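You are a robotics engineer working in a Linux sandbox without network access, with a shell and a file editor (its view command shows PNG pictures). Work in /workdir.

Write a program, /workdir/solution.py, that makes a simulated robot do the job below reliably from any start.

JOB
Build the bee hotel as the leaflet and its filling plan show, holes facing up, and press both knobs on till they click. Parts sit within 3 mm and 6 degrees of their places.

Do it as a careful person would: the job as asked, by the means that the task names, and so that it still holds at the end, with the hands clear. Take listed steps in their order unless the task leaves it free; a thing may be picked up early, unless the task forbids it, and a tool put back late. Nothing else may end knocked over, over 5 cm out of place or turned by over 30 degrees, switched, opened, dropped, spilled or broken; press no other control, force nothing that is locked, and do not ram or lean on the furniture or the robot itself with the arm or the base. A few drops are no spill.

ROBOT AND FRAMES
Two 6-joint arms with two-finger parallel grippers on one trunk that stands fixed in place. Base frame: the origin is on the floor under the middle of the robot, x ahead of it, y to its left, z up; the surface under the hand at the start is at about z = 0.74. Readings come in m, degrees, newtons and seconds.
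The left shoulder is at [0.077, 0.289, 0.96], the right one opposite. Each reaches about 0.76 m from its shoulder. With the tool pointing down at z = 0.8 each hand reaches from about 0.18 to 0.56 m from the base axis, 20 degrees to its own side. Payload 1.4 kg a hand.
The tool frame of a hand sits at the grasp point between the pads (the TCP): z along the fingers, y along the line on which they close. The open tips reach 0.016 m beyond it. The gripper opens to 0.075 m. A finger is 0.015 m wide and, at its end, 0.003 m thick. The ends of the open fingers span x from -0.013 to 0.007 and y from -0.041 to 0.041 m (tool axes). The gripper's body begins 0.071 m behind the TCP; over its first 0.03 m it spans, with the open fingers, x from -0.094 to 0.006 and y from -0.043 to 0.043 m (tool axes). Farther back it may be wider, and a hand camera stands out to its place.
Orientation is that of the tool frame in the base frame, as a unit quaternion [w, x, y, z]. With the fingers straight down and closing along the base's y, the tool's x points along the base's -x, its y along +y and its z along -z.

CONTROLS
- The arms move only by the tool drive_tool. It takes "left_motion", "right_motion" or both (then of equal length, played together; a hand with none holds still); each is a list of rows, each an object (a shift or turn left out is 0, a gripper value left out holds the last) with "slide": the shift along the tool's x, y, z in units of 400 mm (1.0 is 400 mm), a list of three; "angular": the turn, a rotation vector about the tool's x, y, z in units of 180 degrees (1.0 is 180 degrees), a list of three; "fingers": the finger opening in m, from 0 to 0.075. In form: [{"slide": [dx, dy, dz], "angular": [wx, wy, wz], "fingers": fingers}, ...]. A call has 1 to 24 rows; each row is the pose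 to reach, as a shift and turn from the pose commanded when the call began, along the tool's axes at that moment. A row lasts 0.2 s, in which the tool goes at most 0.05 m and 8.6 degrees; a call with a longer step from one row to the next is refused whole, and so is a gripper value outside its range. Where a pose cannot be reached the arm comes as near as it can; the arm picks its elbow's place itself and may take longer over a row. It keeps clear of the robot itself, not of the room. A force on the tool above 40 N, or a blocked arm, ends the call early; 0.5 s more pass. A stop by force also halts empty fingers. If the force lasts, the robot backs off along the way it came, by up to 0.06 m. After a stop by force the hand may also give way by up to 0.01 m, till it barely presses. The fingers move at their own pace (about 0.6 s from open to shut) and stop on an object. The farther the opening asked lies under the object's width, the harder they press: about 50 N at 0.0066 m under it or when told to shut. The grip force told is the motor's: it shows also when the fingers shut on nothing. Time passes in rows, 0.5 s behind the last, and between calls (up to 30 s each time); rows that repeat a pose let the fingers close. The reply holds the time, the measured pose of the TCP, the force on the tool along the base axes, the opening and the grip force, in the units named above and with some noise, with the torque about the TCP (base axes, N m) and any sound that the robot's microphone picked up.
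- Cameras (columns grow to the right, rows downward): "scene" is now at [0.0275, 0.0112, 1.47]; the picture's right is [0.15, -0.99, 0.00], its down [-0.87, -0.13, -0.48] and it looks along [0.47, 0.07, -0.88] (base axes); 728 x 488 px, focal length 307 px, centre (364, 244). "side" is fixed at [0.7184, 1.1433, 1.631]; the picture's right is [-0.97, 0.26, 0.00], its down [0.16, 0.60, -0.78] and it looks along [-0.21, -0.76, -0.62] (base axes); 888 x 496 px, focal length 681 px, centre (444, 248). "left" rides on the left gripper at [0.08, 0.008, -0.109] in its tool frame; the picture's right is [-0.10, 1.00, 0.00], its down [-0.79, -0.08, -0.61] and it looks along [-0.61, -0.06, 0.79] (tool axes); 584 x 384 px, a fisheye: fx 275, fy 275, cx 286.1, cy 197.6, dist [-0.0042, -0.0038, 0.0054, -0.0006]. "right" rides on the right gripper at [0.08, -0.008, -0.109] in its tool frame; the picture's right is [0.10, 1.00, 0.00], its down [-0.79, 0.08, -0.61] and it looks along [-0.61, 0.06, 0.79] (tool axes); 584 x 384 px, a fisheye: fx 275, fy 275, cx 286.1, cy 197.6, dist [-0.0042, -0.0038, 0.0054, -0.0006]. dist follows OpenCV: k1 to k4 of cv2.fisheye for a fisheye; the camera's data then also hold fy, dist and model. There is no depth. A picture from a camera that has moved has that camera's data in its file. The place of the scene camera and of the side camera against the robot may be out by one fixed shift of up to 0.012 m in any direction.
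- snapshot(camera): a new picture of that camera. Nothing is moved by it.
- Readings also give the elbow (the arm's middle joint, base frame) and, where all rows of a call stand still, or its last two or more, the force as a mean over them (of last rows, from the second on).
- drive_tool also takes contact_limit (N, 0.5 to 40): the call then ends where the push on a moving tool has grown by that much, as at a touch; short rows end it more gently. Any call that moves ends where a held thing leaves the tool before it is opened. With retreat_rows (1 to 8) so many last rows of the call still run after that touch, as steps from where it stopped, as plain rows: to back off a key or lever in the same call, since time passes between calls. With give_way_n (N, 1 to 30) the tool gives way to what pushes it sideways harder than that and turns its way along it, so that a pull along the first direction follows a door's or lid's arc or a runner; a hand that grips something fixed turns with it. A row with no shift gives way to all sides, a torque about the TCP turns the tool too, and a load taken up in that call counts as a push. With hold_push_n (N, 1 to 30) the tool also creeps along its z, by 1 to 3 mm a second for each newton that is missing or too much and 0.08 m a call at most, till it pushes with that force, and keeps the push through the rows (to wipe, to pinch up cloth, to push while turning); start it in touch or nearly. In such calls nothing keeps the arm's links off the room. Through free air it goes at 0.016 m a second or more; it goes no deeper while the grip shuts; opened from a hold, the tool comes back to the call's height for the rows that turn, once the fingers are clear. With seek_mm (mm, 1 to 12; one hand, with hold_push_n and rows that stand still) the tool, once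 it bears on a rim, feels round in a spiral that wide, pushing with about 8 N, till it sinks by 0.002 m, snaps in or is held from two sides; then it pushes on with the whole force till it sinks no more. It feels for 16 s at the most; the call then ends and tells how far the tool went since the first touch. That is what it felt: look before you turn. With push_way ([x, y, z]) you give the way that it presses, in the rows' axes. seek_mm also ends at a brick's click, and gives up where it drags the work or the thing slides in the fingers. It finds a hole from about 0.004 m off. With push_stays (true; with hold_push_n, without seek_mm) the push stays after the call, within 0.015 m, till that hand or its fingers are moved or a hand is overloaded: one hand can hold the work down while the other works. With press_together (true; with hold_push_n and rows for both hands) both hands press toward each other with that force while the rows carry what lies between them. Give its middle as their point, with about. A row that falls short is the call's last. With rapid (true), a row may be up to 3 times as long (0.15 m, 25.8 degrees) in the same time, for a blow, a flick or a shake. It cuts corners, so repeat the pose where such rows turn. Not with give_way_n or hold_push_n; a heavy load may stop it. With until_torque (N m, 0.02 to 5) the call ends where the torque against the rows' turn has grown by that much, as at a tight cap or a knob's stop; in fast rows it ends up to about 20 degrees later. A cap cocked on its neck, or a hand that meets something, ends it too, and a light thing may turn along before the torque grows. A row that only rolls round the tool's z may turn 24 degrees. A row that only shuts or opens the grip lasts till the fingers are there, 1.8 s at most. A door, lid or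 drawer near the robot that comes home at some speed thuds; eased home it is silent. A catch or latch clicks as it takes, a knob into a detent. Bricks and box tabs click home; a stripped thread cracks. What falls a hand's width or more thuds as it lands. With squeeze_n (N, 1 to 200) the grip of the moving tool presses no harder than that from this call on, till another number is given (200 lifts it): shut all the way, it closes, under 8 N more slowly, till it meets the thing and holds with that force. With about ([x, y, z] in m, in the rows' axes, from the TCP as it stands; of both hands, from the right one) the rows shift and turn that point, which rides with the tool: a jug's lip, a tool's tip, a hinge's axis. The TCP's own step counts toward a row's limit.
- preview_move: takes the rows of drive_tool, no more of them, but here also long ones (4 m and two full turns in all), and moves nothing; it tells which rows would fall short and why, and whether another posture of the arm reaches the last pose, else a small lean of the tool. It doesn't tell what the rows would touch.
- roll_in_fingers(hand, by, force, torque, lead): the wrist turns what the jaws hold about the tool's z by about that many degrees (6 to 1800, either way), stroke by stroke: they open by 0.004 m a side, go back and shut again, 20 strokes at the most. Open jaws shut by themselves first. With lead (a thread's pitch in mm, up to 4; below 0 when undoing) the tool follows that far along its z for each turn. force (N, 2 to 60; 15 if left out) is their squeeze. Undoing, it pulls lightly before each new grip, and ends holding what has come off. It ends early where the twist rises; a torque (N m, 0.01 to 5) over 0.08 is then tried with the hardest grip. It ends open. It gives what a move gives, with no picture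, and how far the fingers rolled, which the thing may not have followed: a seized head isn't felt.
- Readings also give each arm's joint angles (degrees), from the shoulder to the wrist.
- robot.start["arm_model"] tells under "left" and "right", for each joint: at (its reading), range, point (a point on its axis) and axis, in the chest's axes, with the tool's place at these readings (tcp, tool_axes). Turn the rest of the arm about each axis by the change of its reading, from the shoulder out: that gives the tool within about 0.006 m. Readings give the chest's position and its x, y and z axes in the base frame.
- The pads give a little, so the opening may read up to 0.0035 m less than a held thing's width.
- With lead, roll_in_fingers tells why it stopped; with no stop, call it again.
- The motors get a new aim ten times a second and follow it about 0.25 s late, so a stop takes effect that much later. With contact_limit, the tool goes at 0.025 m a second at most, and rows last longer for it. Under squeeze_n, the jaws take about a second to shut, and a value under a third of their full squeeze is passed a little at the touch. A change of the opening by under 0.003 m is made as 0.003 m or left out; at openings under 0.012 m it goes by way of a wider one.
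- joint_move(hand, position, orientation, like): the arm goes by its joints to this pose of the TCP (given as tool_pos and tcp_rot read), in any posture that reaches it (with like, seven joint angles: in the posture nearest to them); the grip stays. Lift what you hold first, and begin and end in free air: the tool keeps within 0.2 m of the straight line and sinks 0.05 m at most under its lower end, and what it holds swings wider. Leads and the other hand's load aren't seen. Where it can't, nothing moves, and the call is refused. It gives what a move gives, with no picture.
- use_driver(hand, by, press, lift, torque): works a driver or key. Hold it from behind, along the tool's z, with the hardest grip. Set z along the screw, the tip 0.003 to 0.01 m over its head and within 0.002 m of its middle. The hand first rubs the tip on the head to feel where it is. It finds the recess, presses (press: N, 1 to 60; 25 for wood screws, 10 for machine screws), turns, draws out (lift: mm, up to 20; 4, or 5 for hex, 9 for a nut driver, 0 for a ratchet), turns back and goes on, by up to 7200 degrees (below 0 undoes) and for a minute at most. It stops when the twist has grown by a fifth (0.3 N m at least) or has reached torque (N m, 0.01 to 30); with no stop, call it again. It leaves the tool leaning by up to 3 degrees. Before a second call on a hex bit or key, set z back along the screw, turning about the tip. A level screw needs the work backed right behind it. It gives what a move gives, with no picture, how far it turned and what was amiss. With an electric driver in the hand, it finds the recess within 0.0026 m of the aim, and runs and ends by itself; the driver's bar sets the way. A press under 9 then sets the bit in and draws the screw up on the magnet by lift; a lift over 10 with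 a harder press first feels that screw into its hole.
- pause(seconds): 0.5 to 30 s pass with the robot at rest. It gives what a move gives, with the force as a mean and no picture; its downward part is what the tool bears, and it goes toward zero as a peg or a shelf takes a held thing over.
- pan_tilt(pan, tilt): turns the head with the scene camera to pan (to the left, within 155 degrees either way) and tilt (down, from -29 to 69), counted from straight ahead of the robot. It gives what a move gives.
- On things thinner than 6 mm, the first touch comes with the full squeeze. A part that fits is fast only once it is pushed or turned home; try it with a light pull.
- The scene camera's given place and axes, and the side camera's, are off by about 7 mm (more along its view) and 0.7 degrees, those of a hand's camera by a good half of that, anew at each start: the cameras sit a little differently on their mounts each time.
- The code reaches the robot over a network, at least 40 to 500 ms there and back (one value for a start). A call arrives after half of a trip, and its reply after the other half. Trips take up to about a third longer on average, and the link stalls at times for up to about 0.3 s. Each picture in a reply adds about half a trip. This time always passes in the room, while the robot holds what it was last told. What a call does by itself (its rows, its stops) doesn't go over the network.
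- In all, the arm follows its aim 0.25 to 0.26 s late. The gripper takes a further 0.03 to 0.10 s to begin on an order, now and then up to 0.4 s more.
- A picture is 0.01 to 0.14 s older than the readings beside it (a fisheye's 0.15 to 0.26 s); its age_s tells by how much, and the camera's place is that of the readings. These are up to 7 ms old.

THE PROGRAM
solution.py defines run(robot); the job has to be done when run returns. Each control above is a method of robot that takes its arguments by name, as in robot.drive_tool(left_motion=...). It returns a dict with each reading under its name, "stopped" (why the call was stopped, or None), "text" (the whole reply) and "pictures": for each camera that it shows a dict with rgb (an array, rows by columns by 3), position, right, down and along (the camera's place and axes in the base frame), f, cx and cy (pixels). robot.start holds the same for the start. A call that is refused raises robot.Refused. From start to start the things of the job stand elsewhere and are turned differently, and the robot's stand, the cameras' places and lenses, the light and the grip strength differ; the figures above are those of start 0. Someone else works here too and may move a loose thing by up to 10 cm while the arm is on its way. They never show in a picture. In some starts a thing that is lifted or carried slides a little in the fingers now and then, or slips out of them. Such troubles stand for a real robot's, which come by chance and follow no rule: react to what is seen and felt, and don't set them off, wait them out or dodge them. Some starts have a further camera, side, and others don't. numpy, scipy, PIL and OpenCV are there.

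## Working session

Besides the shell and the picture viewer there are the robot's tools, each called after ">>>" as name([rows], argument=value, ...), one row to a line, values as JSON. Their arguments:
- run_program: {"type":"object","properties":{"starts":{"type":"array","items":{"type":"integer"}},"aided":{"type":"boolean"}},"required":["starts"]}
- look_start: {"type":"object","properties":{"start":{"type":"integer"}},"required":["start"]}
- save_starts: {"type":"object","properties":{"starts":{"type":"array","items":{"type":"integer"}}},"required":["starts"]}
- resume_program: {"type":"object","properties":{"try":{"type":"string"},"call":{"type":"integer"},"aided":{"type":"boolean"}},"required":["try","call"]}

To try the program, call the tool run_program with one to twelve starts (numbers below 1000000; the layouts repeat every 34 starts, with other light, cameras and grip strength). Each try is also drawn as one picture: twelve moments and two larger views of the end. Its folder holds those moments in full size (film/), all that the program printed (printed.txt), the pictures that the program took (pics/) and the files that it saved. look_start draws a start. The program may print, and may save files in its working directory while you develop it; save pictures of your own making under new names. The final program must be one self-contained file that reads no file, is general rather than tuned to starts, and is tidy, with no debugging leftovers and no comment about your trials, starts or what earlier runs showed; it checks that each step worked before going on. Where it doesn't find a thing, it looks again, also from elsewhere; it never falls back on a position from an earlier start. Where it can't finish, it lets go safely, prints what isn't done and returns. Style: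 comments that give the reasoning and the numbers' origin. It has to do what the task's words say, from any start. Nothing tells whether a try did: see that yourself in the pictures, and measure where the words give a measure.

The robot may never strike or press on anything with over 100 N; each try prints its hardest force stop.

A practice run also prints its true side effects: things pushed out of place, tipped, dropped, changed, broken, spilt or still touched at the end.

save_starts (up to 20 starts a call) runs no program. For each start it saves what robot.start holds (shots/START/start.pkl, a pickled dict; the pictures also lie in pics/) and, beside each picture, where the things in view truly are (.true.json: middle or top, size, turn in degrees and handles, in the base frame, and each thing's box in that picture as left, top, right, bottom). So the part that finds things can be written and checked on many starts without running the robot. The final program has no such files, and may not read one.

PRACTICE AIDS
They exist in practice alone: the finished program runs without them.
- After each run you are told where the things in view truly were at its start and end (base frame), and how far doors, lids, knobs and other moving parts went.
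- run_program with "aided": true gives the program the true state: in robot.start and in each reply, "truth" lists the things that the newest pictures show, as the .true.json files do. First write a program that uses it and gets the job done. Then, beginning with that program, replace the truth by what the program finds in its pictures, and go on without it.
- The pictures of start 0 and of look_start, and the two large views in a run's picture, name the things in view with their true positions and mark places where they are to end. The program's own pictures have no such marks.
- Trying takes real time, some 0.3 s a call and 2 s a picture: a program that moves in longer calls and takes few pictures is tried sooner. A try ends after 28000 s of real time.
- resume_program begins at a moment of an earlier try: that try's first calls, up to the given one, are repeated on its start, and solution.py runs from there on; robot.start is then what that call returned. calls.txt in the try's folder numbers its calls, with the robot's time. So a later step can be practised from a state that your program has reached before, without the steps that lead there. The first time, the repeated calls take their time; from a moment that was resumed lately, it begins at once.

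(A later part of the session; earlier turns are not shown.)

```bash
cd /workdir; wc -l src/*.py; cat dev/mk.sh; cat dev/opt.py; echo ------; cat dev/x_drop.py; ls runs | tail -5
```

```text
    15 src/00_head.py
    75 src/10_geometry.py
    76 src/20_kin.py
   158 src/30_shape.py
   150 src/40_view.py
   117 src/50_things.py
   123 src/55_find.py
   139 src/57_fallen.py
    95 src/60_map.py
   311 src/65_eyes.py
   142 src/70_arm.py
   148 src/80_plan.py
   190 src/82_hand.py
   197 src/86_insert.py
   304 src/90_build.py
  2240 total
#!/bin/bash
# mk.sh [extra dev files]: builds solution.py with the recorder
cd /workdir; cat src/*.py "$@" dev/opt.py dev/rec.py > solution.py; python3 -c "import ast;ast.parse(open('solution.py').read())"
DBG = {}
def _setup(robot):
    pass
------


# development only: drops parts on purpose, and lets the normal program recover
_rng = None
_old_rise, _old_travel, _old_init = Hand.rise, Hand.travel, Builder.__init__
_drops = collections.Counter()
def _init(self, robot):
    global _rng
    _rng = np.random.default_rng(int(robot.start["left_tool_pos"][0] * 1e4))
    _old_init(self, robot)
Builder.__init__ = _init
def _drop(hand, mode):
    part = hand.part
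    note("DROP", part=part, mode=mode, at=hand.world.pose(part)[:3, 3] / MM)
    _drops[part] += 1
    hand.grip(min(hand.width + 0.02, 0.075)); hand.eyes.forget(part); hand.weight = 0
    raise Setback("dropped on purpose " + part)
def _rise(self):
    if self.part and not _drops[self.part] and not getattr(self, "_fresh", None) is self.gripped:
        self._fresh = self.gripped
        p = DBG.get("p", {}).get(kind_of(self.part), 0.4)
        u = _rng.uniform()
        if u < p * 0.8:
            T = shifted(self.tool, UP * _rng.uniform(0.03, 0.1))
            self.glide(T, STEADY)
            T = T @ pose(R=turn(0, _rng.normal() * 10 * DEG) @ turn(1, _rng.normal() * 10 * DEG))
            self.glide(T, STEADY)
            _drop(self, "low")
        elif u < p:
            _old_rise(self)
            at, house = self.tool[:3, 3], self.world.pose("house")[:3, 3]
            t = _rng.uniform(0.1, 0.6)
            self.travel(self.angles_for(shifted(self.tool, (house - at) * [t, t, 0])))
            _drop(self, "way")
    _old_rise(self)
Hand.rise = _rise
# gives a part up after some turns, so that the try goes on to further drops
MOST_SETBACKS = 200
_given_up, _turns = set(), collections.Counter()
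_old_advance, _old_choose, _old_look = Builder.advance, Builder.choose, Builder.look_for
def _advance(self, seats):
    for p in sorted(self.eyes.once_lost - _given_up):
        if not (p in self.eyes.known and self.world.parent[p] == "house"):
            _turns[p] += 1
            if _turns[p] > 9:
                note("GIVEUP", part=p); _given_up.add(p)
                for seat in seats:
                    if seat.kind == kind_of(p): seat.filled = True; return
    _turns["all"] += 1
    if _turns["all"] > 75:
        for seat in seats: seat.filled = True
        return
    _old_advance(self, seats)
def _choose(self, seats):
    saved = self.eyes.known
    self.eyes.known = [n for n in saved if n not in _given_up]
    try: return _old_choose(self, seats)
    finally: self.eyes.known = saved
def _look(self, names): return _old_look(self, [n for n in names if n not in _given_up])
Builder.advance, Builder.choose, Builder.look_for = _advance, _choose, _look
def print(*a, **k): pass
027_start163
027_start165
027_start166
027_start167
027_start168
```

```bash
cd /workdir; cat src/00_head.py src/10_geometry.py src/20_kin.py src/30_shape.py src/40_view.py
```

```text
"""Builds the bee hotel."""

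import collections
import functools
import itertools

import cv2
import numpy as np
from scipy.spatial import ConvexHull
from scipy.spatial.transform import Rotation

DEG = np.pi / 180
MM = 0.001


# ---------------------------------------------------------------------------------------------
# Rigid motions.  A pose is a 4 x 4 matrix; a small motion is (shift, rotation vector).
# ---------------------------------------------------------------------------------------------

def unit(v):
    v = np.asarray(v, float)
    return v / (np.linalg.norm(v, axis=-1, keepdims=True) + 1e-12)


def turn(axis, angle):
    """Rotation matrices about axis 0, 1 or 2, for one angle or an array of them."""
    c, s = np.cos(angle), np.sin(angle)
    i, j = (axis + 1) % 3, (axis + 2) % 3
    R = np.zeros(np.shape(angle) + (3, 3))
    R[..., axis, axis] = 1
    R[..., i, i], R[..., j, j], R[..., i, j], R[..., j, i] = c, c, -s, s
    return R


def pose(p=(0, 0, 0), R=np.eye(3)):
    p, R = np.asarray(p, float), np.asarray(R, float)
    T = np.zeros(np.broadcast_shapes(p.shape[:-1], R.shape[:-2]) + (4, 4))
    T[..., :3, :3], T[..., :3, 3], T[..., 3, 3] = R, p, 1
    return T


def inv(T):
    R = np.swapaxes(T[..., :3, :3], -1, -2)
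    return pose(-(R @ T[..., :3, 3:])[..., 0], R)


def put(T, points):
    return np.asarray(points) @ np.swapaxes(T[..., :3, :3], -1, -2) + (
        T[..., None, :3, 3] if T.ndim > 2 else T[:3, 3])


def motion(d):
    return pose(d[..., :3], Rotation.from_rotvec(d[..., 3:]).as_matrix())


def motion_of(T):
    return np.r_[T[:3, 3], Rotation.from_matrix(T[:3, :3]).as_rotvec()]


def blend(A, B, t):
    """The pose a fraction t of the straight way from A to B."""
    w = Rotation.from_matrix(B[:3, :3] @ A[:3, :3].T).as_rotvec()
    return pose(A[:3, 3] + t * (B[:3, 3] - A[:3, 3]), Rotation.from_rotvec(t * w).as_matrix() @ A[:3, :3])


def adjoint(T):
    """Carries a small motion along T's own axes over into the outer frame."""
    A = np.zeros((6, 6))
    A[:3, :3] = A[3:, 3:] = T[:3, :3]
    A[:3, 3:] = np.cross(T[:3, 3], T[:3, :3].T).T
    return A


def spread(shifts, turns):
    """The covariance for these deviations, in millimetres and degrees."""
    return np.diag(np.r_[np.broadcast_to(shifts, 3) * MM, np.broadcast_to(turns, 3) * DEG] ** 2)


def yaw_of(T):
    return np.arctan2(T[1, 0], T[0, 0])


def wrap(angle, period=2 * np.pi):
    return (angle + period / 2) % period - period / 2


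def shifted(T, v):
    return pose(v) @ T


# ---------------------------------------------------------------------------------------------
# Kinematics.  Lengths and ranges are those of robot.start["arm_model"], turned to the posture
# "upper arm up, forearm ahead, fingers down", from which the six angles q are counted here:
# base yaw, three parallel pitches, a sideways swing of the wrist and the hand's roll.
# ---------------------------------------------------------------------------------------------

SIDE = {"left": 1, "right": -1}
DOWN = np.diag([-1.0, 1.0, -1.0])               # the tool's axes with the fingers straight down
SHOULDER_OUT, UPPER_ARM, WRIST_DROP = 0.02, 0.264, 0.074
FOREARM = np.array([0.245, 0.0, 0.06])
WRIST_TO_TCP = np.array([-0.044, 0.0, -0.1663])
# The elbow is straight at -76 degrees.  It is kept 20 degrees short of that, since the joints' friction
# reads as 40 N on a straighter arm.  The other ranges keep 4 degrees in hand for the lead.
Q_LOW = np.array([-140, -60, -56, -170, -80, -114]) * DEG
Q_HIGH = np.array([140, 110, 75, -5, 80, 114]) * DEG


def arm_base(hand):
    return np.array([0.06, 0.3 * SIDE[hand], 0.96])


def forward(hand, q):
    pitch = np.cumsum(q[..., 1:4], axis=-1)
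    reach = (turn(1, pitch[..., 0])[..., 2] * UPPER_ARM + turn(1, pitch[..., 1]) @ FOREARM
             - turn(1, pitch[..., 2])[..., 2] * WRIST_DROP + [SHOULDER_OUT, 0, 0])
    yaw = turn(2, q[..., 0])
    R = yaw @ turn(1, pitch[..., 2]) @ turn(0, q[..., 4]) @ turn(2, q[..., 5])
    return pose(arm_base(hand) + (yaw @ reach[..., None])[..., 0] + R @ WRIST_TO_TCP, R @ DOWN)


def inverse(hand, T, least_bend=0.0):
    """Angles (elbow up) for tool poses T.  A pose too far off is drawn in, at the same height."""
    R = T[..., :3, :3] @ DOWN
    wrist = T[..., :3, 3] - R @ WRIST_TO_TCP - arm_base(hand)
    yaw = np.arctan2(wrist[..., 1], wrist[..., 0])
    M = turn(2, -yaw) @ R
    pitch = np.arctan2(M[..., 0, 2], M[..., 2, 2])
    out = np.hypot(wrist[..., 0], wrist[..., 1]) - SHOULDER_OUT + WRIST_DROP * np.sin(pitch)
    up = wrist[..., 2] + WRIST_DROP * np.cos(pitch)
    fore = np.linalg.norm(FOREARM)
    longest = UPPER_ARM ** 2 + fore ** 2 + 2 * UPPER_ARM * fore * np.cos(least_bend)
    out = np.minimum(out, np.sqrt(np.maximum(longest - up ** 2, 0)))
    bend = np.arccos(np.clip((out ** 2 + up ** 2 - UPPER_ARM ** 2 - fore ** 2) / (2 * UPPER_ARM * fore), -1, 1))
    shoulder = np.arctan2(out, up) - np.arctan2(fore * np.sin(bend), UPPER_ARM + fore * np.cos(bend))
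    elbow = bend - np.arctan2(FOREARM[0], FOREARM[2])
    return np.stack([yaw, shoulder, elbow, pitch - shoulder - elbow,
                     -np.arcsin(np.clip(M[..., 1, 2], -1, 1)), np.arctan2(M[..., 1, 0], M[..., 1, 1])], -1)


def nearest_angles(hand, T):
    """Angles for T where it can be reached; else the hand comes in, or swings forward, as it must."""
    return np.clip(inverse(hand, T, 21 * DEG), Q_LOW, Q_HIGH)


def slack(q):
    """How far the angles are from the nearest end of their ranges; below 0 is out of reach."""
    return np.minimum(q - Q_LOW, Q_HIGH - q).min(-1)


def tool_turned(yaw, pitch):
    """Fingers down, turned by yaw, then swung forward (away from the hand's camera) by pitch."""
    return turn(2, yaw) @ turn(1, -np.asarray(pitch)) @ DOWN


def joint_motions(hand, q):
    """The small motion of the hand, in the base frame, for a turn of each joint (as columns)."""
    steps = forward(hand, q + 1e-6 * np.eye(6)) @ inv(forward(hand, q))
    return np.vstack([steps[:, :3, 3].T, steps[:, 2, 1], steps[:, 0, 2], steps[:, 1, 0]]) / 1e-6


def levers(hand, q, point):
    """How a point that rides with the hand shifts for a turn of each joint (as columns)."""
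    motions = joint_motions(hand, q)
    return motions[:3] + np.cross(motions[3:].T, point).T


# ---------------------------------------------------------------------------------------------
# Shapes.  One description serves to find a thing by its edges, to tell what it hides, and to
# keep the hands off it.  Shapes are written in millimetres and kept in metres.
# ---------------------------------------------------------------------------------------------

UP = np.array([0.0, 0.0, 1.0])
EDGE_STEP = 4 * MM                              # five to eight pixels in a hand's picture


class Solid:
    """A convex body.  Where two solids of the same stuff meet flush, no edge shows."""

    def __init__(self, corners, stuff, sharp=True):
        self.corners, self.stuff = np.asarray(corners, float) * MM, stuff
        hull = ConvexHull(self.corners)
        self.planes = np.unique(hull.equations.round(7), axis=0)
        self.low, self.high = self.corners.min(0), self.corners.max(0)
        self.edges = []
        for i in range(len(hull.simplices) if sharp else 0):
            for k, j in enumerate(hull.neighbors[i]):
                normals = hull.equations[[i, j], :3]
                if i < j and normals[0] @ normals[1] < 0.99:
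                    self.edges.append(line(*self.corners[np.delete(hull.simplices[i], k)] / MM, *normals))

    def gaps(self, points):
        """Distances to the body: true over its faces and top edges, a little short elsewhere."""
        sides = self.planes[abs(self.planes[:, 2]) < 0.99]
        beside = (points @ sides[:, :3].T + sides[:, 3]).max(1)
        above = np.maximum(points[:, 2] - self.high[2], self.low[2] - points[:, 2])
        return np.where((beside > 0) & (above > 0), np.hypot(beside, above), np.maximum(beside, above))


def prism(outline, z0, z1, stuff, sharp=True):
    return Solid([(x, y, z) for x, y in outline for z in (z0, z1)], stuff, sharp)


def box(x0, x1, y0, y1, z0, z1, stuff, sharp=True):
    return prism([(x0, y0), (x1, y0), (x1, y1), (x0, y1)], z0, z1, stuff, sharp)


def around(count):
    angle = np.arange(count) * 2 * np.pi / count
    return np.c_[np.cos(angle), np.sin(angle), 0 * angle]


def cylinder(radius, z0, z1, stuff, at=(0, 0)):
    return prism(around(12)[:, :2] * radius + at, z0, z1, stuff, sharp=False)


def line(a, b, normal=UP, other=None):
    """Samples of an edge: (point, direction, the normals of the two faces that meet there)."""
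    a, b = np.asarray(a, float) * MM, np.asarray(b, float) * MM
    count = max(1, round(np.linalg.norm(b - a) / EDGE_STEP + 0.01))
    points = a + (b - a) * ((np.arange(count) + 0.5) / count)[:, None]
    return np.stack(np.broadcast_arrays(points, unit(b - a), normal, normal if other is None else other), 1)


def ring(radius, z, at=(0, 0), face=1, rim=False):
    """Samples of a level circle on a top (face 1), a side (0) or a bottom (-1), or on its rim."""
    out = around(max(8, 4 * round(radius / 2.3)))
    normal = UP * face if face else out
    return np.stack(np.broadcast_arrays((out * radius + [*at, z]) * MM, np.cross(UP, out),
                                        normal, out if rim else normal), 1)


def stack_planes(groups):
    most = max(len(planes) for planes in groups)
    return np.array([np.pad(planes, ((0, most - len(planes)), (0, 0)), "edge") for planes in groups])


def distances(planes, points):
    """How far each point lies outside each solid, by its farthest plane; below 0 is inside."""
    flat = points @ planes[..., :3].reshape(-1, 3).T + planes[..., 3].ravel()
    return flat.reshape(points.shape[:-1] + planes.shape[:2]).max(-1)


def hidden(planes, eye, points, margin):
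    """Which points are hidden from the eye by the solids, grown by the margin."""
    start = planes[..., :3] @ eye + planes[..., 3] - margin
    rate = ((points - eye) @ planes[..., :3].reshape(-1, 3).T).reshape((len(points),) + start.shape)
    crossing = -start / np.where(rate == 0, 1e-12, rate)
    enter, leave = np.where(rate < 0, crossing, 0).max(2), np.where(rate < 0, 1, crossing).min(2)
    return (np.maximum(enter, 0) < np.minimum(leave, 1)).any(1)


def clearance(bodies, points, radii=0.0):
    """The least gap (up to 30 mm) between the bodies and each set of balls along the last axis."""
    gaps, reach = np.full(points.shape[:-1], 30 * MM) + radii, np.max(radii) + 30 * MM
    for shape, T in bodies:
        corners = put(T, shape.corners)
        near = ((points > corners.min(0) - reach) & (points < corners.max(0) + reach)).all(-1)
        if near.any():
            local = put(inv(T), points[near])
            gaps[near] = np.min([gaps[near]] + [solid.gaps(local) for solid in shape.bulk], 0)
    return (gaps - radii).min(-1)


class Shape:
    """Solids, marks drawn on them, turned parts given as (centre, profile of radius and z), and
    sheer solids, which hide nothing but must not be hit."""

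    def __init__(self, solids, marks=(), turned=(), sheer=()):
        self.solids, self.turned = solids, turned
        self.planes = stack_planes([solid.planes for solid in solids])
        self.bulk = [*solids, *sheer]
        self.corners = np.vstack([solid.corners for solid in self.bulk])
        stuffs = np.array([solid.stuff for solid in solids] + [""])
        edges = list(marks)
        for solid in solids:
            for samples in solid.edges:
                # What fills the three other quarters round an edge tells whether it shows.
                point, _, a, b = np.swapaxes(samples, 0, 1)
                inside = distances(self.planes, point + 0.4 * MM * np.array([a - b, b - a, a + b])) < 0
                one, two, across = stuffs[np.where(inside.any(2), inside.argmax(2), -1)]
                free = (across == "") & (one != solid.stuff) & (two != solid.stuff)
                joint = (across != "") & (across != solid.stuff) & ((one == "") | (two == ""))
                edges.append(samples[free | joint])
        self.edges = np.concatenate(edges) if edges else np.zeros((0, 4, 3))

    def outline(self, eye):
        """Points and directions of the edges and contours that show from the eye."""
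        point, along, a, b = np.swapaxes(self.edges, 0, 1)
        facing = np.maximum((a * unit(eye - point)).sum(1), (b * unit(eye - point)).sum(1))
        faces = facing > 0.27 * (a == b).all(1)         # marks on a face seen at under 16 degrees run together
        points, directions = [point[faces]], [along[faces]]
        for at, profile in self.turned:
            at, profile = np.asarray(at) * MM, np.asarray(profile) * MM
            radius, z = ((profile[1:] + profile[:-1]) / 2).T
            narrowing = -np.divide(*np.diff(profile, axis=0).T)
            dx, dy = eye[:2] - at
            graze = (radius + narrowing * (z - eye[2])) / np.hypot(dx, dy)
            for side in (1, -1):
                angle = np.arctan2(dy, dx) + side * np.arccos(np.clip(graze, -1, 1))
                out = np.c_[np.cos(angle), np.sin(angle)]
                contour = np.c_[at + out * radius[:, None], z]
                points.append(contour[abs(graze) < 1])
                directions.append(unit(np.cross(np.c_[out, narrowing], contour - eye))[abs(graze) < 1])
        points, directions = np.vstack(points), np.vstack(directions)
        shows = np.linalg.norm(np.cross(directions, unit(points - eye)), axis=1) > 0.2
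        shows &= ~hidden(self.planes, eye, points, -0.3 * MM)
        return points[shows], directions[shows]


class Group:
    """Shapes at given poses, seen as one: a holder hardly shows under the parts that it holds."""

    def __init__(self, members):
        self.members = members
        self.planes = stack_planes([planes @ inv(T) for shape, T in members for planes in shape.planes])

    def outline(self, eye):
        outlines = [(shape.outline(put(inv(T), eye)), T) for shape, T in self.members]
        points = np.vstack([put(T, points) for (points, _), T in outlines])
        directions = np.vstack([directions @ T[:3, :3].T for (_, directions), T in outlines])
        shows = ~hidden(self.planes, eye, points, -0.3 * MM)
        return points[shows], directions[shows]


# ---------------------------------------------------------------------------------------------
# Pictures, and the fitting of a shape's edges to them.  Poses are in the camera's frame here
# (x to the picture's right, y down it, z ahead); their doubts are along the shape's own axes.
# ---------------------------------------------------------------------------------------------

def camera_pose(picture):
    u, _, v = np.linalg.svd(np.array([picture["right"], picture["down"], picture["along"]], float).T)
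    return pose(picture["position"], u @ v)


class View:
    def __init__(self, picture, camera=None):
        self.camera = camera
        self.focal = np.float32([picture["f"], picture.get("fy", picture["f"])])
        self.centre = np.float32([picture["cx"], picture["cy"]])
        self.fisheye = np.float32([1, *picture["dist"]])[::-1] if picture.get("model") == "fisheye" else None
        self.image = cv2.GaussianBlur(np.asarray(picture["rgb"], np.float32), (0, 0), 0.7)
        self.usable = np.zeros(self.image.shape[:2], bool)
        self.usable[4:-4, 4:-4] = True
        if self.fisheye is not None:            # its picture ends in black 290 pixels from the centre
            rows, columns = np.indices(self.usable.shape)
            self.usable &= np.hypot(columns - self.centre[0], rows - self.centre[1]) < 280
        self.fields = {}

    def project(self, points):
        if self.fisheye is None:
            return points[..., :2] / np.maximum(points[..., 2:], 1e-6) * self.focal + self.centre
        off = np.hypot(points[..., 0], points[..., 1]) + 1e-12
        angle = np.arctan2(off, points[..., 2])
        angle = angle * np.polyval(self.fisheye, np.minimum(angle * angle, 2))
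        return points[..., :2] * (angle / off)[..., None] * self.focal + self.centre

    def index(self, pixels):
        rows, columns = self.usable.shape
        return (np.clip(pixels[..., 1] + 0.5, 0, rows - 1).astype(int),
                np.clip(pixels[..., 0] + 0.5, 0, columns - 1).astype(int))

    def linearised(self, T, points, directions):
        """Pixels of edge points, the edges' normals, and how the pixels follow a small motion."""
        pixels = self.project(put(T, points))
        rate = np.stack([self.project(put(T, points + step)) - pixels for step in 1e-5 * np.eye(3)], -1) / 1e-5
        along = unit((rate @ directions[..., None])[..., 0])
        return pixels, along @ [[0, 1], [-1, 0]], np.concatenate([rate, np.cross(points[:, None], rate)], 2)

    def nearest_edges(self, pixels, normals, scatter):
        """Across each sample: how far off the likeliest edge lies, and its contrast."""
        across = np.arange(-2 * scatter - 3, 2 * scatter + 3.1, 0.5)
        along = normals @ [[0, 1], [-1, 0]]
        strip = (pixels[:, None, None] + normals[:, None, None] * across[:, None]
                 + along[:, None, None] * np.arange(-2, 3)[:, None, None]).astype(np.float32)
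        colours = cv2.remap(self.image, strip.reshape(len(pixels), -1, 2), None, cv2.INTER_LINEAR)
        colours = colours.reshape(strip.shape[:3] + (3,)).mean(1)
        contrast = np.linalg.norm(colours[:, 2:] - colours[:, :-2], axis=2)
        before, here, after, across = contrast[:, :-2], contrast[:, 1:-1], contrast[:, 2:], across[2:-2]
        appeal = ((here > before) & (here >= after)) * here / (here + 12) * np.exp(-(across / scatter) ** 2 / 4.5)
        best = np.arange(len(pixels)), appeal.argmax(1)
        bend = np.minimum(before - 2 * here + after, -1e-6)[best]
        offset = across[best[1]] + np.clip(0.25 * (before - after)[best] / bend, -0.25, 0.25)
        return offset, here[best] * (appeal[best] > 0)

    def edge_field(self, blur):
        """For eight directions, how much more edge there is near each pixel than around it."""
        if not self.fields:
            image = cv2.GaussianBlur(self.image, (0, 0), 0.8)
            gx, gy = cv2.Sobel(image, cv2.CV_32F, 1, 0) / 8, cv2.Sobel(image, cv2.CV_32F, 0, 1) / 8
            xx, xy, yy = (gx * gx).sum(2), (gx * gy).sum(2), (gy * gy).sum(2)
            strength, angle = np.sqrt(xx + yy), np.arctan2(2 * xy, xx - yy) / 2
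            self.fields[0] = [strength / (strength + 5) * np.cos(angle - np.float32(k * np.pi / 8)) ** 8
                              for k in range(8)]
        if blur not in self.fields:
            self.fields[blur] = self.usable * np.array([
                cv2.GaussianBlur(field, (0, 0), blur) - cv2.blur(field, (6 * blur + 13,) * 2)
                for field in self.fields[0]])
        return self.fields[blur]

    def shows(self, T, points, screens):
        """Which points of a thing at T lie in the picture and behind none of the screens."""
        shows = self.usable[self.index(self.project(put(T, points)))]
        for screen, place, margin in screens:
            back = inv(place)
            shows[shows] = ~hidden(screen.planes, back[:3, 3], put(back @ T, points[shows]), margin)
        return shows

    def showing(self, shape, T, screens):
        points, directions = shape.outline(inv(T)[:3, 3])
        shows = self.shows(T, points, screens)
        return points[shows], directions[shows]


FEWEST_SAMPLES = 12


def search(view, shape, T, doubt, screens):
    """The pose near T (doubt is its covariance) at which the outline lies best on edges."""
    points, directions = view.showing(shape, T, screens)
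    if len(points) < FEWEST_SAMPLES:
        return T
    every = 1 + len(points) // 250
    points = points[::every]
    _, normals, rate = view.linearised(T, points, directions[::every])
    way = np.round(np.arctan2(normals[:, 1], normals[:, 0]) / (np.pi / 8)).astype(int) % 8
    root = np.linalg.cholesky(doubt)
    sway = (rate @ root).reshape(-1, 6)
    size, axes = np.linalg.eigh(sway.T @ sway / len(points))
    size, root = np.sqrt(np.maximum(size, 1e-9)), root @ axes      # pixels for each deviation
    if size.max() < 1.5:
        return T
    random = np.random.default_rng(0)
    tries = random.normal(size=(3000, 6)) * np.where(size > 3, 1.2, 0.3)
    for blur in (5, 3, 2, 1)[0 if size.max() > 8 else 1:]:
        rows, columns = view.index(view.project(put(T @ motion(tries @ root.T), points).astype(np.float32)))
        score = view.edge_field(blur)[way, rows, columns].mean(1) * (1 - 0.01 * (tries ** 2).sum(1))
        best = tries[np.argsort(-score)[:25]]
        steps = random.normal(size=(1000, 6)) * np.minimum(0.6, 0.45 * blur / size)
        tries = np.vstack([best, np.repeat(best, 40, 0) + steps])
    return T @ motion(root @ best[0])


class Fit:
    """A shape's pose in a picture, by robust least squares on its edges and on what was expected.

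    weight and pull are the normal equations of the edges alone, about the pose found; match is
    the share of the outline that lies on an edge.
    """

    def __init__(self, view, shape, expected, doubt, screens=()):
        self.pose = search(view, shape, expected, doubt, screens)
        self.weight, self.pull, self.match, self.samples = np.zeros((6, 6)), np.zeros(6), 0.0, 0
        trust = np.linalg.inv(doubt)
        for scatter in (3, 2, 1.5, 1, 1):
            points, directions = view.showing(shape, self.pose, screens)
            self.samples = len(points)
            if self.samples < FEWEST_SAMPLES:
                self.match = 0.0
                return
            self.pixels, normals, rate = view.linearised(self.pose, points, directions)
            rate = (normals[:, None] @ rate)[:, 0]
            offset, contrast = view.nearest_edges(self.pixels, normals, scatter)
            back, step = motion_of(inv(self.pose) @ expected), np.zeros(6)
            for _ in range(4):
                # Faint edges (the grain is worth about 3 levels) and far ones count for little.
                share = contrast ** 2 / (contrast ** 2 + 36) / (1 + (2 * (offset - rate @ step) / scatter) ** 2) ** 2
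                self.weight = rate.T @ (rate * share[:, None])
                step = np.linalg.solve(self.weight + trust, rate.T @ (share * offset) + trust @ back)
            self.pose, offset = self.pose @ motion(step), offset - rate @ step
            self.pull = rate.T @ (share * offset)
            self.on_edge = (abs(offset) < 1) & (contrast > 4)
            self.match = self.on_edge.mean()
```

```bash
cd /workdir; cat src/50_things.py src/55_find.py src/57_fallen.py
```

```text
# ---------------------------------------------------------------------------------------------
# The kit, measured from pictures of it.  Each thing's origin is in the middle of its underside.
# The house's x points to its roof; a board's or the guard's x runs along it.
# ---------------------------------------------------------------------------------------------

TABLE = 0.74
FLOOR, RIM, POST_TOP, KNOB_SEAT, PEG_TOP = np.array([8, 68, 105, 117.7, 128.7]) * MM      # above the table
CELL_PITCH, PEG_OUT = 58 * MM, 106 * MM
HOUSE_RADIUS = 0.12                             # takes in its cells and its pegs
HOUSE_TO_FRONT = 0.22                           # from the house's middle to the table's near edge


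def kind_of(name):
    return name.split()[0]


def house_shape():
    solids = [box(-95, 95, -95, 95, 0, 8, "wood"), box(-95, -81, -95, 95, 0, 68, "wood"),
              box(81, 95, -95, 95, 0, 68, "wood"), prism([(95, -97), (154, 0), (95, 97)], 0, 64.3, "gable")]
    dome = np.linspace(0.1, 1.5, 8)
    peg = [(4, z) for z in np.linspace(105, 126, 6)] + list(zip(2 + 2 * np.cos(dome), 126.7 + 2 * np.sin(dome)))
    for s in (1, -1):
        # A side wall is its outer skin and the three lands between the grooves.
        solids += [box(-95, 95, s * 86.7, s * 95, 0, 68, "wood"), box(-11, 11, s * 95, s * 117, 0, 104.5, "wood")]
        solids += [box(a, b, s * 81, s * 95, 0, 68, "wood") for a, b in ((-95, -35.8), (-22.2, 22.2), (35.8, 95))]
        solids += [prism([(153.8, s * -0.4), (86.9, s * 109.3), (94.2, s * 113.8), (163.7, s * -0.4)], 0, 79.5, "roof"),
                   cylinder(4, 104.5, 128.7, "peg", (0, s * 106))]
    slot = [(107, -2.8, 64.3), (137, -2.8, 64.3), (137, 2.8, 64.3), (107, 2.8, 64.3)]
    return Shape(solids, [line(slot[i - 1], slot[i]) for i in range(4)], [((0, s * 106), peg) for s in (1, -1)])


def board_shape(half, back, notched, stuff):
    """A divider: its unbroken back lies at the height back, its notches open at the height notched."""
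    return Shape([box(-half, half, -6, 6, back, 30, stuff)]
                 + [box(a, b, -6, 6, 30, notched, stuff) for a, b in ((-half, -36.2), (-21.8, 21.8), (36.2, half))])


RACK_SLOTS = {"long 1": -64.5, "long 2": -21.5, "short 1": 21.5, "short 2": 64.5}
IN_RACK = {name: pose([0, y * MM, 6 * MM]) for name, y in RACK_SLOTS.items()}


def rack_shape():
    ends = np.r_[-85, (np.array([*RACK_SLOTS.values()])[:, None] + [-7.3, 7.3]).ravel(), 85]
    return Shape([box(-60, 60, -85, 85, 0, 6, "rack")]
                 + [box(s * 42, s * 58, a, b, 6, 23, "rack") for s in (1, -1) for a, b in ends.reshape(-1, 2)])


def square_filling(holes):
    return Shape([box(-22, 22, -22, 22, 0.5, 85, "filling")], [ring(r, 85, at) for r, at in holes])


def round_filling(radius, marks):
    return Shape([cylinder(21, 0, 85, "filling")], marks, [((0, 0), [(radius, z) for z in np.linspace(0, 85, 20)])])


def knob_shape():
    dome = np.linspace(0, np.pi / 2, 24)
    profile = [(12.1, z) for z in np.linspace(0, 11, 5)] + list(zip(1.6 + 10.6 * np.cos(dome), 13 + 10 * np.sin(dome)))
    # The rim counts twice, since the dome is lost in the fingers' shade.
    marks = [ring(12, 0, face=-1, rim=True), ring(5.2, 0, face=-1)] * 2
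    return Shape([cylinder(10, 0, 18, "knob")], marks, [((0, 0), profile)], sheer=[cylinder(12, 0, 22.5, "knob")])


def guard_shape():
    return Shape([box(-118, 118, -11, 11, 1.5, 12.7, "guard"), box(-34, 34, -7.1, 7.1, 12.7, 28, "guard")],
                 [ring(4.5, 12.7, (s * 106, 0)) for s in (1, -1) for _ in range(3)],
                 sheer=[box(-89, 89, -89, 89, 0, 2, "mesh", sharp=False)])


def card_shape(half):
    """A sheet 297 mm high that leans back by 30 degrees on its stand."""
    face, corners = (-0.87, 0, 0.5), [(0, -half, 0), (0, half, 0), (148, half, 257), (148, -half, 257)]
    return Shape([Solid(corners + [(150, -half, 0), (150, half, 0)], "card", sharp=False)],
                 [line(corners[i - 1], corners[i], face)[::3] for i in range(4)])


SHAPES = {
    "house": house_shape(), "rack": rack_shape(), "guard": guard_shape(), "knob": knob_shape(),
    "long": board_shape(86, 0, 60, "pale"), "short": board_shape(80, 60, 0, "dark"),
    "block": square_filling([(3.5 if i * j else 2.5, (13 * i, 13 * j)) for i in (-1, 0, 1) for j in (-1, 0, 1)]),
    "clay": square_filling([(4.5, (9.6 * i, 9.6 * j)) for i in (-1, 1) for j in (-1, 1)]),
    "log": round_filling(22.2, [ring(22.2, 0, face=-1, rim=True), ring(19.7, 85), ring(3.5, 85)]),
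    "reeds": round_filling(21.6, [ring(21.1, 0, face=-1, rim=True), ring(20, 85, rim=True), ring(2.4, 85)]
                           + [ring(21.7, z, face=0) for z in (18, 23, 62, 67)]),
    "leaflet": card_shape(210), "plan": card_shape(110),
    "robot": Shape([box(-70, 156, -425, 425, 810, 865, "deck", sharp=False)],
                   sheer=[box(0, 1000, -900, 900, 700, 740, "table", sharp=False)]),
}
# The room that the arms keep free round the deck and round their own feet, by preview_move, and
# 3 mm more, since the commands run that far ahead of the hand.
KEPT_CLEAR = Shape([box(-70, 164, -425, 425, 810, 865, "deck", sharp=False)]
                   + [cylinder(76, 865, 1100, "foot", (60, 300 * s)) for s in (1, -1)])

# The hands' cameras on their mounts, as the task gives them; the true mounts are measured.
MOUNT = {hand: camera_pose({"position": [0.08, 0.008 * s, -0.11], "right": [-0.097 * s, 0.995, 0],
                            "down": [-0.787, -0.077 * s, -0.612], "along": [-0.609, -0.06 * s, 0.791]})
         for hand, s in SIDE.items()}


@functools.lru_cache(None)
def gripper_shape(opening):
    """In the tool's frame: the gripper, and the outlines that its camera sees of the fingers."""
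    solids, marks = [box(-100, 8, -48, 48, -130, -67, "hand", sharp=False)], []
    for s in (1, -1):
        def finger(*points):                    # given as x, the distance out from the pad, and z
            return [(x, s * (opening / 2 / MM + out), z) for x, out, z in points]
        solids += [Solid(finger((7, 0, 16), (7, 2.3, 16), (-3, 0, 16), (-3, 2.3, 16), (7, 0, -14), (7, 7.6, -14),
                                (-29, 0, -14), (-29, 7.6, -14)), "hand", sharp=False),
                   Solid(finger((7, 0, -14), (7, 7.6, -14), (-29, 0, -14), (-29, 7.6, -14), (7, 4, -62), (7, 28, -62),
                                (-72, 4, -62), (-72, 22, -62)), "hand", sharp=False)]
        for outline in (finger((7, 2.35, 15), (7, 5.1, 0), (7, 7.6, -14), (7.1, 14.2, -30), (7.1, 20.5, -45)),
                        finger((-4.9, 0, 12), (-18.9, 0.2, -2.5), (-46, 2.1, -32.5)),
                        finger((5.2, 0.6, 16), (5.2, 1, 16), (5.2, 1.3, 16), (5.2, 1.6, 16))):
            marks += [line(a, b, (1, 0, -1)) for a, b in zip(outline, outline[1:])]
    return Shape(solids), Shape([box(0, 1, 0, 1, -999, -998, "hand", sharp=False)], marks)


# ---------------------------------------------------------------------------------------------
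# Finding things by their colours.  Light and colour cast differ, so every colour is taken
# against the table's blue, as the logarithms of red / green, green / blue and green.
# ---------------------------------------------------------------------------------------------

COLOURS = {"table": (0, 0, 0), "wood": (0.43, 0.6, 0.3), "dark": (0.55, 0.58, -0.1), "block": (0.52, 0.71, -0.05),
           "clay": (0.9, 0.45, -0.4), "reeds": (0.35, 0.98, 0), "sawn": (0.27, 0.37, 0.55), "log": (0.32, 0.34, 0),
           "green": (-0.3, 0.42, -0.1), "red": (1.17, 0.26, -0.5), "paper": (0.18, 0.22, 0.6),
           "pale face": (0.39, 0.58, 0.55), "dark face": (0.64, 0.79, -0.45), "bark": (0.36, 0.34, -0.3)}
COLOUR_SCATTER = np.float32([0.09, 0.12, 0.6])              # shade changes the brightness most
WORK_AREA = (0.16, 0.78), (-0.7, 0.7)                       # the table, short of the wall behind it


def patch(xs, ys, zs):
    return np.stack(np.meshgrid(xs, ys, zs), -1).reshape(-1, 3) * MM


def filling_pattern(top, side):
    """For a filling turned so that its x points away from the camera."""
    beside = np.vstack([patch([0], [-35, 35], [10, 45, 85]), patch([-36], [-12, 0, 12], [0]),
                        patch([36], [-12, 0, 12], [85])])
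    return [(top, 0.5, np.vstack([around(8) * 15 * MM, around(4) * 7 * MM]) + UP * 85 * MM),
            (side, 0.5, patch([-13], [-12, 0, 12], [4, 18, 32, 46])), (side, -0.3, beside), ("table", 0.2, beside)]


def on_card(across, up):
    return patch([0], across, up) @ turn(1, 30 * DEG).T


def card_pattern(half):
    return [("paper", 0.5, on_card(np.linspace(8 - half, half - 8, 12), [8])),
            ("paper", 0.5, on_card([6 - half, half - 6], np.linspace(20, 280, 10))),
            ("paper", -0.4, on_card([-14 - half, half + 14], np.linspace(20, 280, 10))),
            ("paper", -0.4, patch([-14], np.linspace(-half, half, 12), [0]))]


def board_pattern(name, y=0, z=0):
    return [("wood" if kind_of(name) == "long" else "dark", 1,
             patch([-76, -60, -46, -12, 0, 12, 46, 60, 76], [y], [z + 59]))]


def rack_pattern(dividers):
    tops = [(colour, 1 / len(dividers), points) for name in dividers
            for colour, _, points in board_pattern(name, RACK_SLOTS[name], 6)]
    return (tops or [("wood", 1, patch([-48, 48], [-78, -43, 0, 43, 78], [23]))]) + [
        ("table", 0.2, patch([-100, 100], [-64, -21, 21, 64], [65]))]


# A pattern lists (colour, weight, points): where a colour should show, or, below 0, should not.
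PATTERNS = {
    "leaflet": card_pattern(210),
    "plan": [("green", 0.3, on_card([-30, 0, 30], [215]))] + [(c, 0.7 * w, at) for c, w, at in card_pattern(110)],
    "house": [("green", 0.5, np.array([(159 - 68 * abs(t), 111 * t, 79) for t in np.linspace(-0.95, 0.95, 14)]) * MM),
              ("wood", 0.5, np.vstack([patch([-88, 88, 105], [-60, -20, 20, 60], [68]),
                                       patch([-60, 0, 60], [-89, 89], [68])]))],
    "long": board_pattern("long") + [("wood", -1, patch([-100, 100], [-4, 4], [59]))],
    "short": board_pattern("short") + [("dark", -1, patch([-94, 94], [-4, 4], [59]))],
    "guard": [("green", 1, patch(np.linspace(-114, 114, 14), [0], [12])),
              ("green", -0.5, np.vstack([patch([-135, 135], [-4, 4], [12]), patch([-90, 90], [-24, 24], [12])]))],
    "clay": filling_pattern("clay", "clay"), "reeds": filling_pattern("reeds", "reeds"),
    "log": filling_pattern("sawn", "log"), "block": filling_pattern("block", "block"),
    "knob": [("red", 1, patch([-4, 4], [-4, 4], [13])), ("red", -1, around(8) * 24 * MM + UP * 13 * MM)],
}


def table_points(step):
    return patch(*[np.arange(a / MM, b / MM, step) for a, b in WORK_AREA], [TABLE / MM])


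def facing_away(points, eye):
    return pose(points, turn(2, np.arctan2(points[..., 1] - eye[1], points[..., 0] - eye[0])))


class Colours:
    """How much each pixel of a view looks like each colour.  Poses are in the base frame."""

    def __init__(self, view, camera, before=None):
        self.view, self.camera = view, camera
        self.changed = None
        if before is not None:                  # an earlier picture; the grain is worth about 3 levels
            exposure = np.median((view.image + 6) / (before.image + 6), (0, 1))
            self.changed = np.linalg.norm(view.image + 6 - exposure * (before.image + 6), axis=2) > 14
        table = self.pixels(table_points(15))
        light = np.log(view.image + 6)                      # the offset tames the grain in the dark
        samples = light[table][view.usable[table]]
        blueness = samples[:, 2] - samples[:, 0]
        light = light - np.median(samples[blueness > np.percentile(blueness, 90) - 0.1], 0)
        self.shades = light @ np.float32([[1, 0, 0], [-1, 1, 1], [0, -1, 0]]) / COLOUR_SCATTER
        self.claimed = np.zeros(view.usable.shape, np.uint8)
        self.maps = {}

    def pixels(self, points):
        return self.view.index(self.view.project(put(inv(self.camera), points)))

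    def map(self, colour):
        if colour not in self.maps:
            off = self.shades - np.float32(COLOURS[colour]) / COLOUR_SCATTER
            self.maps[colour] = np.where(self.view.usable, np.exp(-(off * off).sum(2) / 2), 0.2)
        return self.maps[colour]

    def likeness(self, colour, points):
        """From 0 to 1.  What cannot be seen, or belongs to a thing already found, says little."""
        pixels = self.pixels(points)
        return np.minimum(self.map(colour)[pixels], 1 - 0.65 * self.claimed[pixels])

    def claim(self, shape, T):
        for solid in shape.solids:
            pixels = self.view.project(put(inv(self.camera) @ T, solid.corners))
            cv2.fillConvexPoly(self.claimed, cv2.convexHull(pixels.clip(-2e3, 2e3).round().astype(np.int32)), 1)

    def scores(self, pattern, poses):
        return sum(weight * self.likeness(colour, put(poses, points)).mean(-1) for colour, weight, points in pattern)

    def best(self, pattern, poses):
        """The likeliest of the poses, best first, and their scores.  The first colour sifts them."""
        colour, _, points = pattern[0]
        first = self.likeness(colour, put(poses, points[::3])).mean(-1)
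        poses = poses[np.argsort(-first)[:len(poses) // 12]]
        scores = self.scores(pattern, poses)
        order = np.argsort(-scores)[:1500]
        return poses[order], scores[order]


# ---------------------------------------------------------------------------------------------
# Finding a part that has fallen.  It may lie any way up and on anything, so poses are drawn at
# random and bettered, by how well they cover the part's colour and lie on edges in several views.
# ---------------------------------------------------------------------------------------------

PART_COLOURS = {"long": ["pale face"], "short": ["dark face", "dark"], "log": ["bark", "sawn"], "guard": ["green"],
                "knob": ["red"]}


def middle_of(name):
    return UP * SHAPES[kind_of(name)].corners[:, 2].max() / 2


def lowest(name, T):
    return put(T, SHAPES[kind_of(name)].corners)[..., 2].min(-1)


def upside_down(name):
    return pose(2 * middle_of(name), turn(0, np.pi))


def lies_of(name):
    """A part's poses on a level top: upright, on its side, and upside down."""
    T = pose(R=turn(0, np.array([0, 90, 180]) * DEG)) @ pose(-middle_of(name))
    return pose(-lowest(name, T)[:, None] * UP) @ T


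@functools.lru_cache(None)
def skin_of(kind):
    """Points spread evenly over a shape's surface, and its normals there."""
    shape, random = SHAPES[kind], np.random.default_rng(0)
    hulls = [ConvexHull(solid.corners) for solid in shape.solids]
    triangles = np.vstack([hull.points[hull.simplices] for hull in hulls])
    areas = np.linalg.norm(np.cross(*np.swapaxes(np.diff(triangles, axis=1), 0, 1)), axis=1)
    chosen = np.searchsorted(np.cumsum(areas), (np.arange(160) + 0.5) / 160 * areas.sum())
    points = (random.dirichlet((1, 1, 1), 160)[:, None] @ triangles[chosen])[:, 0]
    normals = np.vstack([hull.equations[:, :3] for hull in hulls])[chosen]
    bare = distances(shape.planes, points + MM * normals).min(1) > 0
    return points[bare], normals[bare]


class Clues:
    """What one view tells of a fallen part.  Each pixel speaks for it (1) or against it (-1); one
    of a known thing says little, since that thing may hide the part or share its colour."""

    def __init__(self, colours, name, screens):
        self.view, self.back, self.kind, self.screens = colours.view, inv(colours.camera), kind_of(name), screens
        likeness = np.max([colours.map(colour) for colour in PART_COLOURS.get(self.kind, [self.kind])], 0)
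        votes = np.clip(4 * likeness - 1, -1, 1)
        self.new = np.ones(votes.shape, np.float32)         # the worth of an edge: little, if it is a known one
        for shape, T, _ in screens[1:]:
            points, _ = self.view.showing(shape, T, [screen for screen in screens if screen[1] is not T])
            pixels = self.view.project(put(T, points)).round().astype(np.int32)
            for pixel in pixels.tolist():
                cv2.circle(self.new, pixel, 2, 0.3, -1)
            if shape.solids[0].stuff == "card" and len(pixels):     # it is printed with pictures of the parts
                cv2.fillConvexPoly(self.new, cv2.convexHull(pixels), 0.3)
        if colours.changed is None:
            votes = np.where(colours.claimed, np.clip(votes, -0.25, 0.1), votes)
        else:
            votes = np.where(colours.changed, votes, np.where(colours.claimed, -0.25, np.minimum(votes, 0)))
            self.new = cv2.dilate(colours.changed.astype(np.float32), np.ones((3, 3)))
        self.votes = cv2.GaussianBlur(votes.astype(np.float32), (0, 0), 1)

    def support(self, fit):
        """The share of the whole outline that lies on new edges, less the share that lies on none."""
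        if not fit.match:
            return 0.0
        whole = len(SHAPES[self.kind].outline(inv(fit.pose)[:3, 3])[0])
        return np.where(fit.on_edge, self.new[self.view.index(fit.pixels)], -1).sum() / whole

    def votes_at(self, points):
        return self.votes[self.view.index(self.view.project(put(self.back, points)))]

    def score(self, poses, blur):
        view, T = self.view, (self.back @ poses).astype(np.float32)
        eye = inv(T)[:, None, :3, 3]
        points, normals = skin_of(self.kind)
        shown = 4 * np.maximum((unit(eye - points) * normals).sum(-1), 0)      # a body shows a quarter of its skin
        cover = (shown * self.votes[view.index(view.project(put(T, points)))]).mean(-1)
        edges = SHAPES[self.kind].edges
        points, along, a, b = np.swapaxes(edges[::1 + len(edges) // 100], 0, 1)
        shown = np.maximum(((eye - points) * a).sum(-1), ((eye - points) * b).sum(-1)) > 0
        pixels = view.project(put(T, points))
        du, dv = np.moveaxis(view.project(put(T, points + MM * along)) - pixels, -1, 0)
        way = np.round(np.arctan2(du, -dv) / (np.pi / 8)).astype(int) % 8
        return cover + 3 * (shown * (view.edge_field(blur) * self.new)[(way, *view.index(pixels))]).mean(-1)


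def unlike(name, poses, scores, count):
    """The best few of the poses, leaving out those that are much like a better one."""
    long_way = poses[:, :3, :1] * poses[:, None, :3, 0] * (SYMMETRY[kind_of(name)] == 2)
    marks = np.c_[put(poses, middle_of(name)[None])[:, 0] / (20 * MM), poses[:, :3, 2] / 0.4, long_way.reshape(-1, 9) / 0.4]
    chosen, left = [], np.argsort(-scores)
    while len(left) and len(chosen) < count:
        chosen.append(left[0])
        left = left[np.linalg.norm(marks[left] - marks[left[0]], axis=1) > 1]
    return poses[chosen], scores[chosen]


def nearness(points, last):
    """To where a part was last, from 1 to 0: few things roll farther than 0.15 m."""
    return 1 / (1 + (np.linalg.norm((points - last)[..., :2], axis=-1) / 0.25) ** 4)


def fallen_poses(name, clues, bodies, last, flat, random):
    """The likeliest poses, best first: flat on the table, or else anyhow and anywhere above it."""
    count, middle = 20000, middle_of(name)

    starts = pose(R=turn(2, random.uniform(0, 2 * np.pi, count))) @ random.choice(lies_of(name), count, p=(0.1, 0.8, 0.1))
    heights = TABLE + put(starts, middle[None])[:, 0, 2]
    if not flat:
        tilts = random.normal(size=(2, count)) * [[60 * DEG], [20 * DEG]]
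        starts, heights = starts @ pose(R=turn(0, tilts[0]) @ turn(1, tilts[1])), TABLE + random.uniform(0.01, 0.14, count)
    places = np.repeat(table_points(4), 3, 0)
    places[:, 2] = random.choice(heights, len(places))
    chances = np.maximum(np.mean([clue.votes_at(places) for clue in clues], 0), 0) ** 2 * nearness(places, last) + 1e-9
    middles = random.choice(places, count, p=chances / chances.sum())
    poses = pose(np.c_[middles[:, :2], heights if flat else middles[:, 2]], starts[:, :3, :3]) @ pose(-middle)
    skin = skin_of(kind_of(name))[0][::6]

    def rated(poses, blur):
        sunk = np.maximum(-clearance(bodies, put(poses, skin)) / MM - 2, 0)
        far = 1 - nearness(put(poses, middle[None])[:, 0], last)
        return np.mean([clue.score(poses, blur) for clue in clues], 0) - 0.04 * sunk - 0.4 * far

    poses, _ = unlike(name, poses, np.concatenate([rated(some, 3) for some in np.split(poses, 10)]), 40)
    freedom = np.array([MM, MM, MM, DEG, DEG, DEG]) * (1 - flat * np.array([0, 0, 1, 1, 1, 0]))
    for size in (10, 8, 6, 5, 4, 3, 2, 1.5):
        steps = motion(random.normal(size=(60, 6)) * freedom * size * np.linspace(0, 1, 60)[:, None] ** 0.5)
        about = pose(put(poses, middle[None]))
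        tries = about @ steps @ inv(about) @ poses[:, None]
        scores = rated(tries.reshape(-1, 4, 4), 3 if size > 5 else 2 if size > 2 else 1).reshape(len(poses), -1)
        poses, scores = tries[np.arange(len(poses)), scores.argmax(1)], scores.max(1)
    # Which way up a thing is hardly shows in these scores, so the best are handed on both ways.
    poses, scores = unlike(name, poses, scores, 16)
    return np.vstack([poses, poses[:8] @ upside_down(name)]), np.r_[scores, scores[:8]]
```

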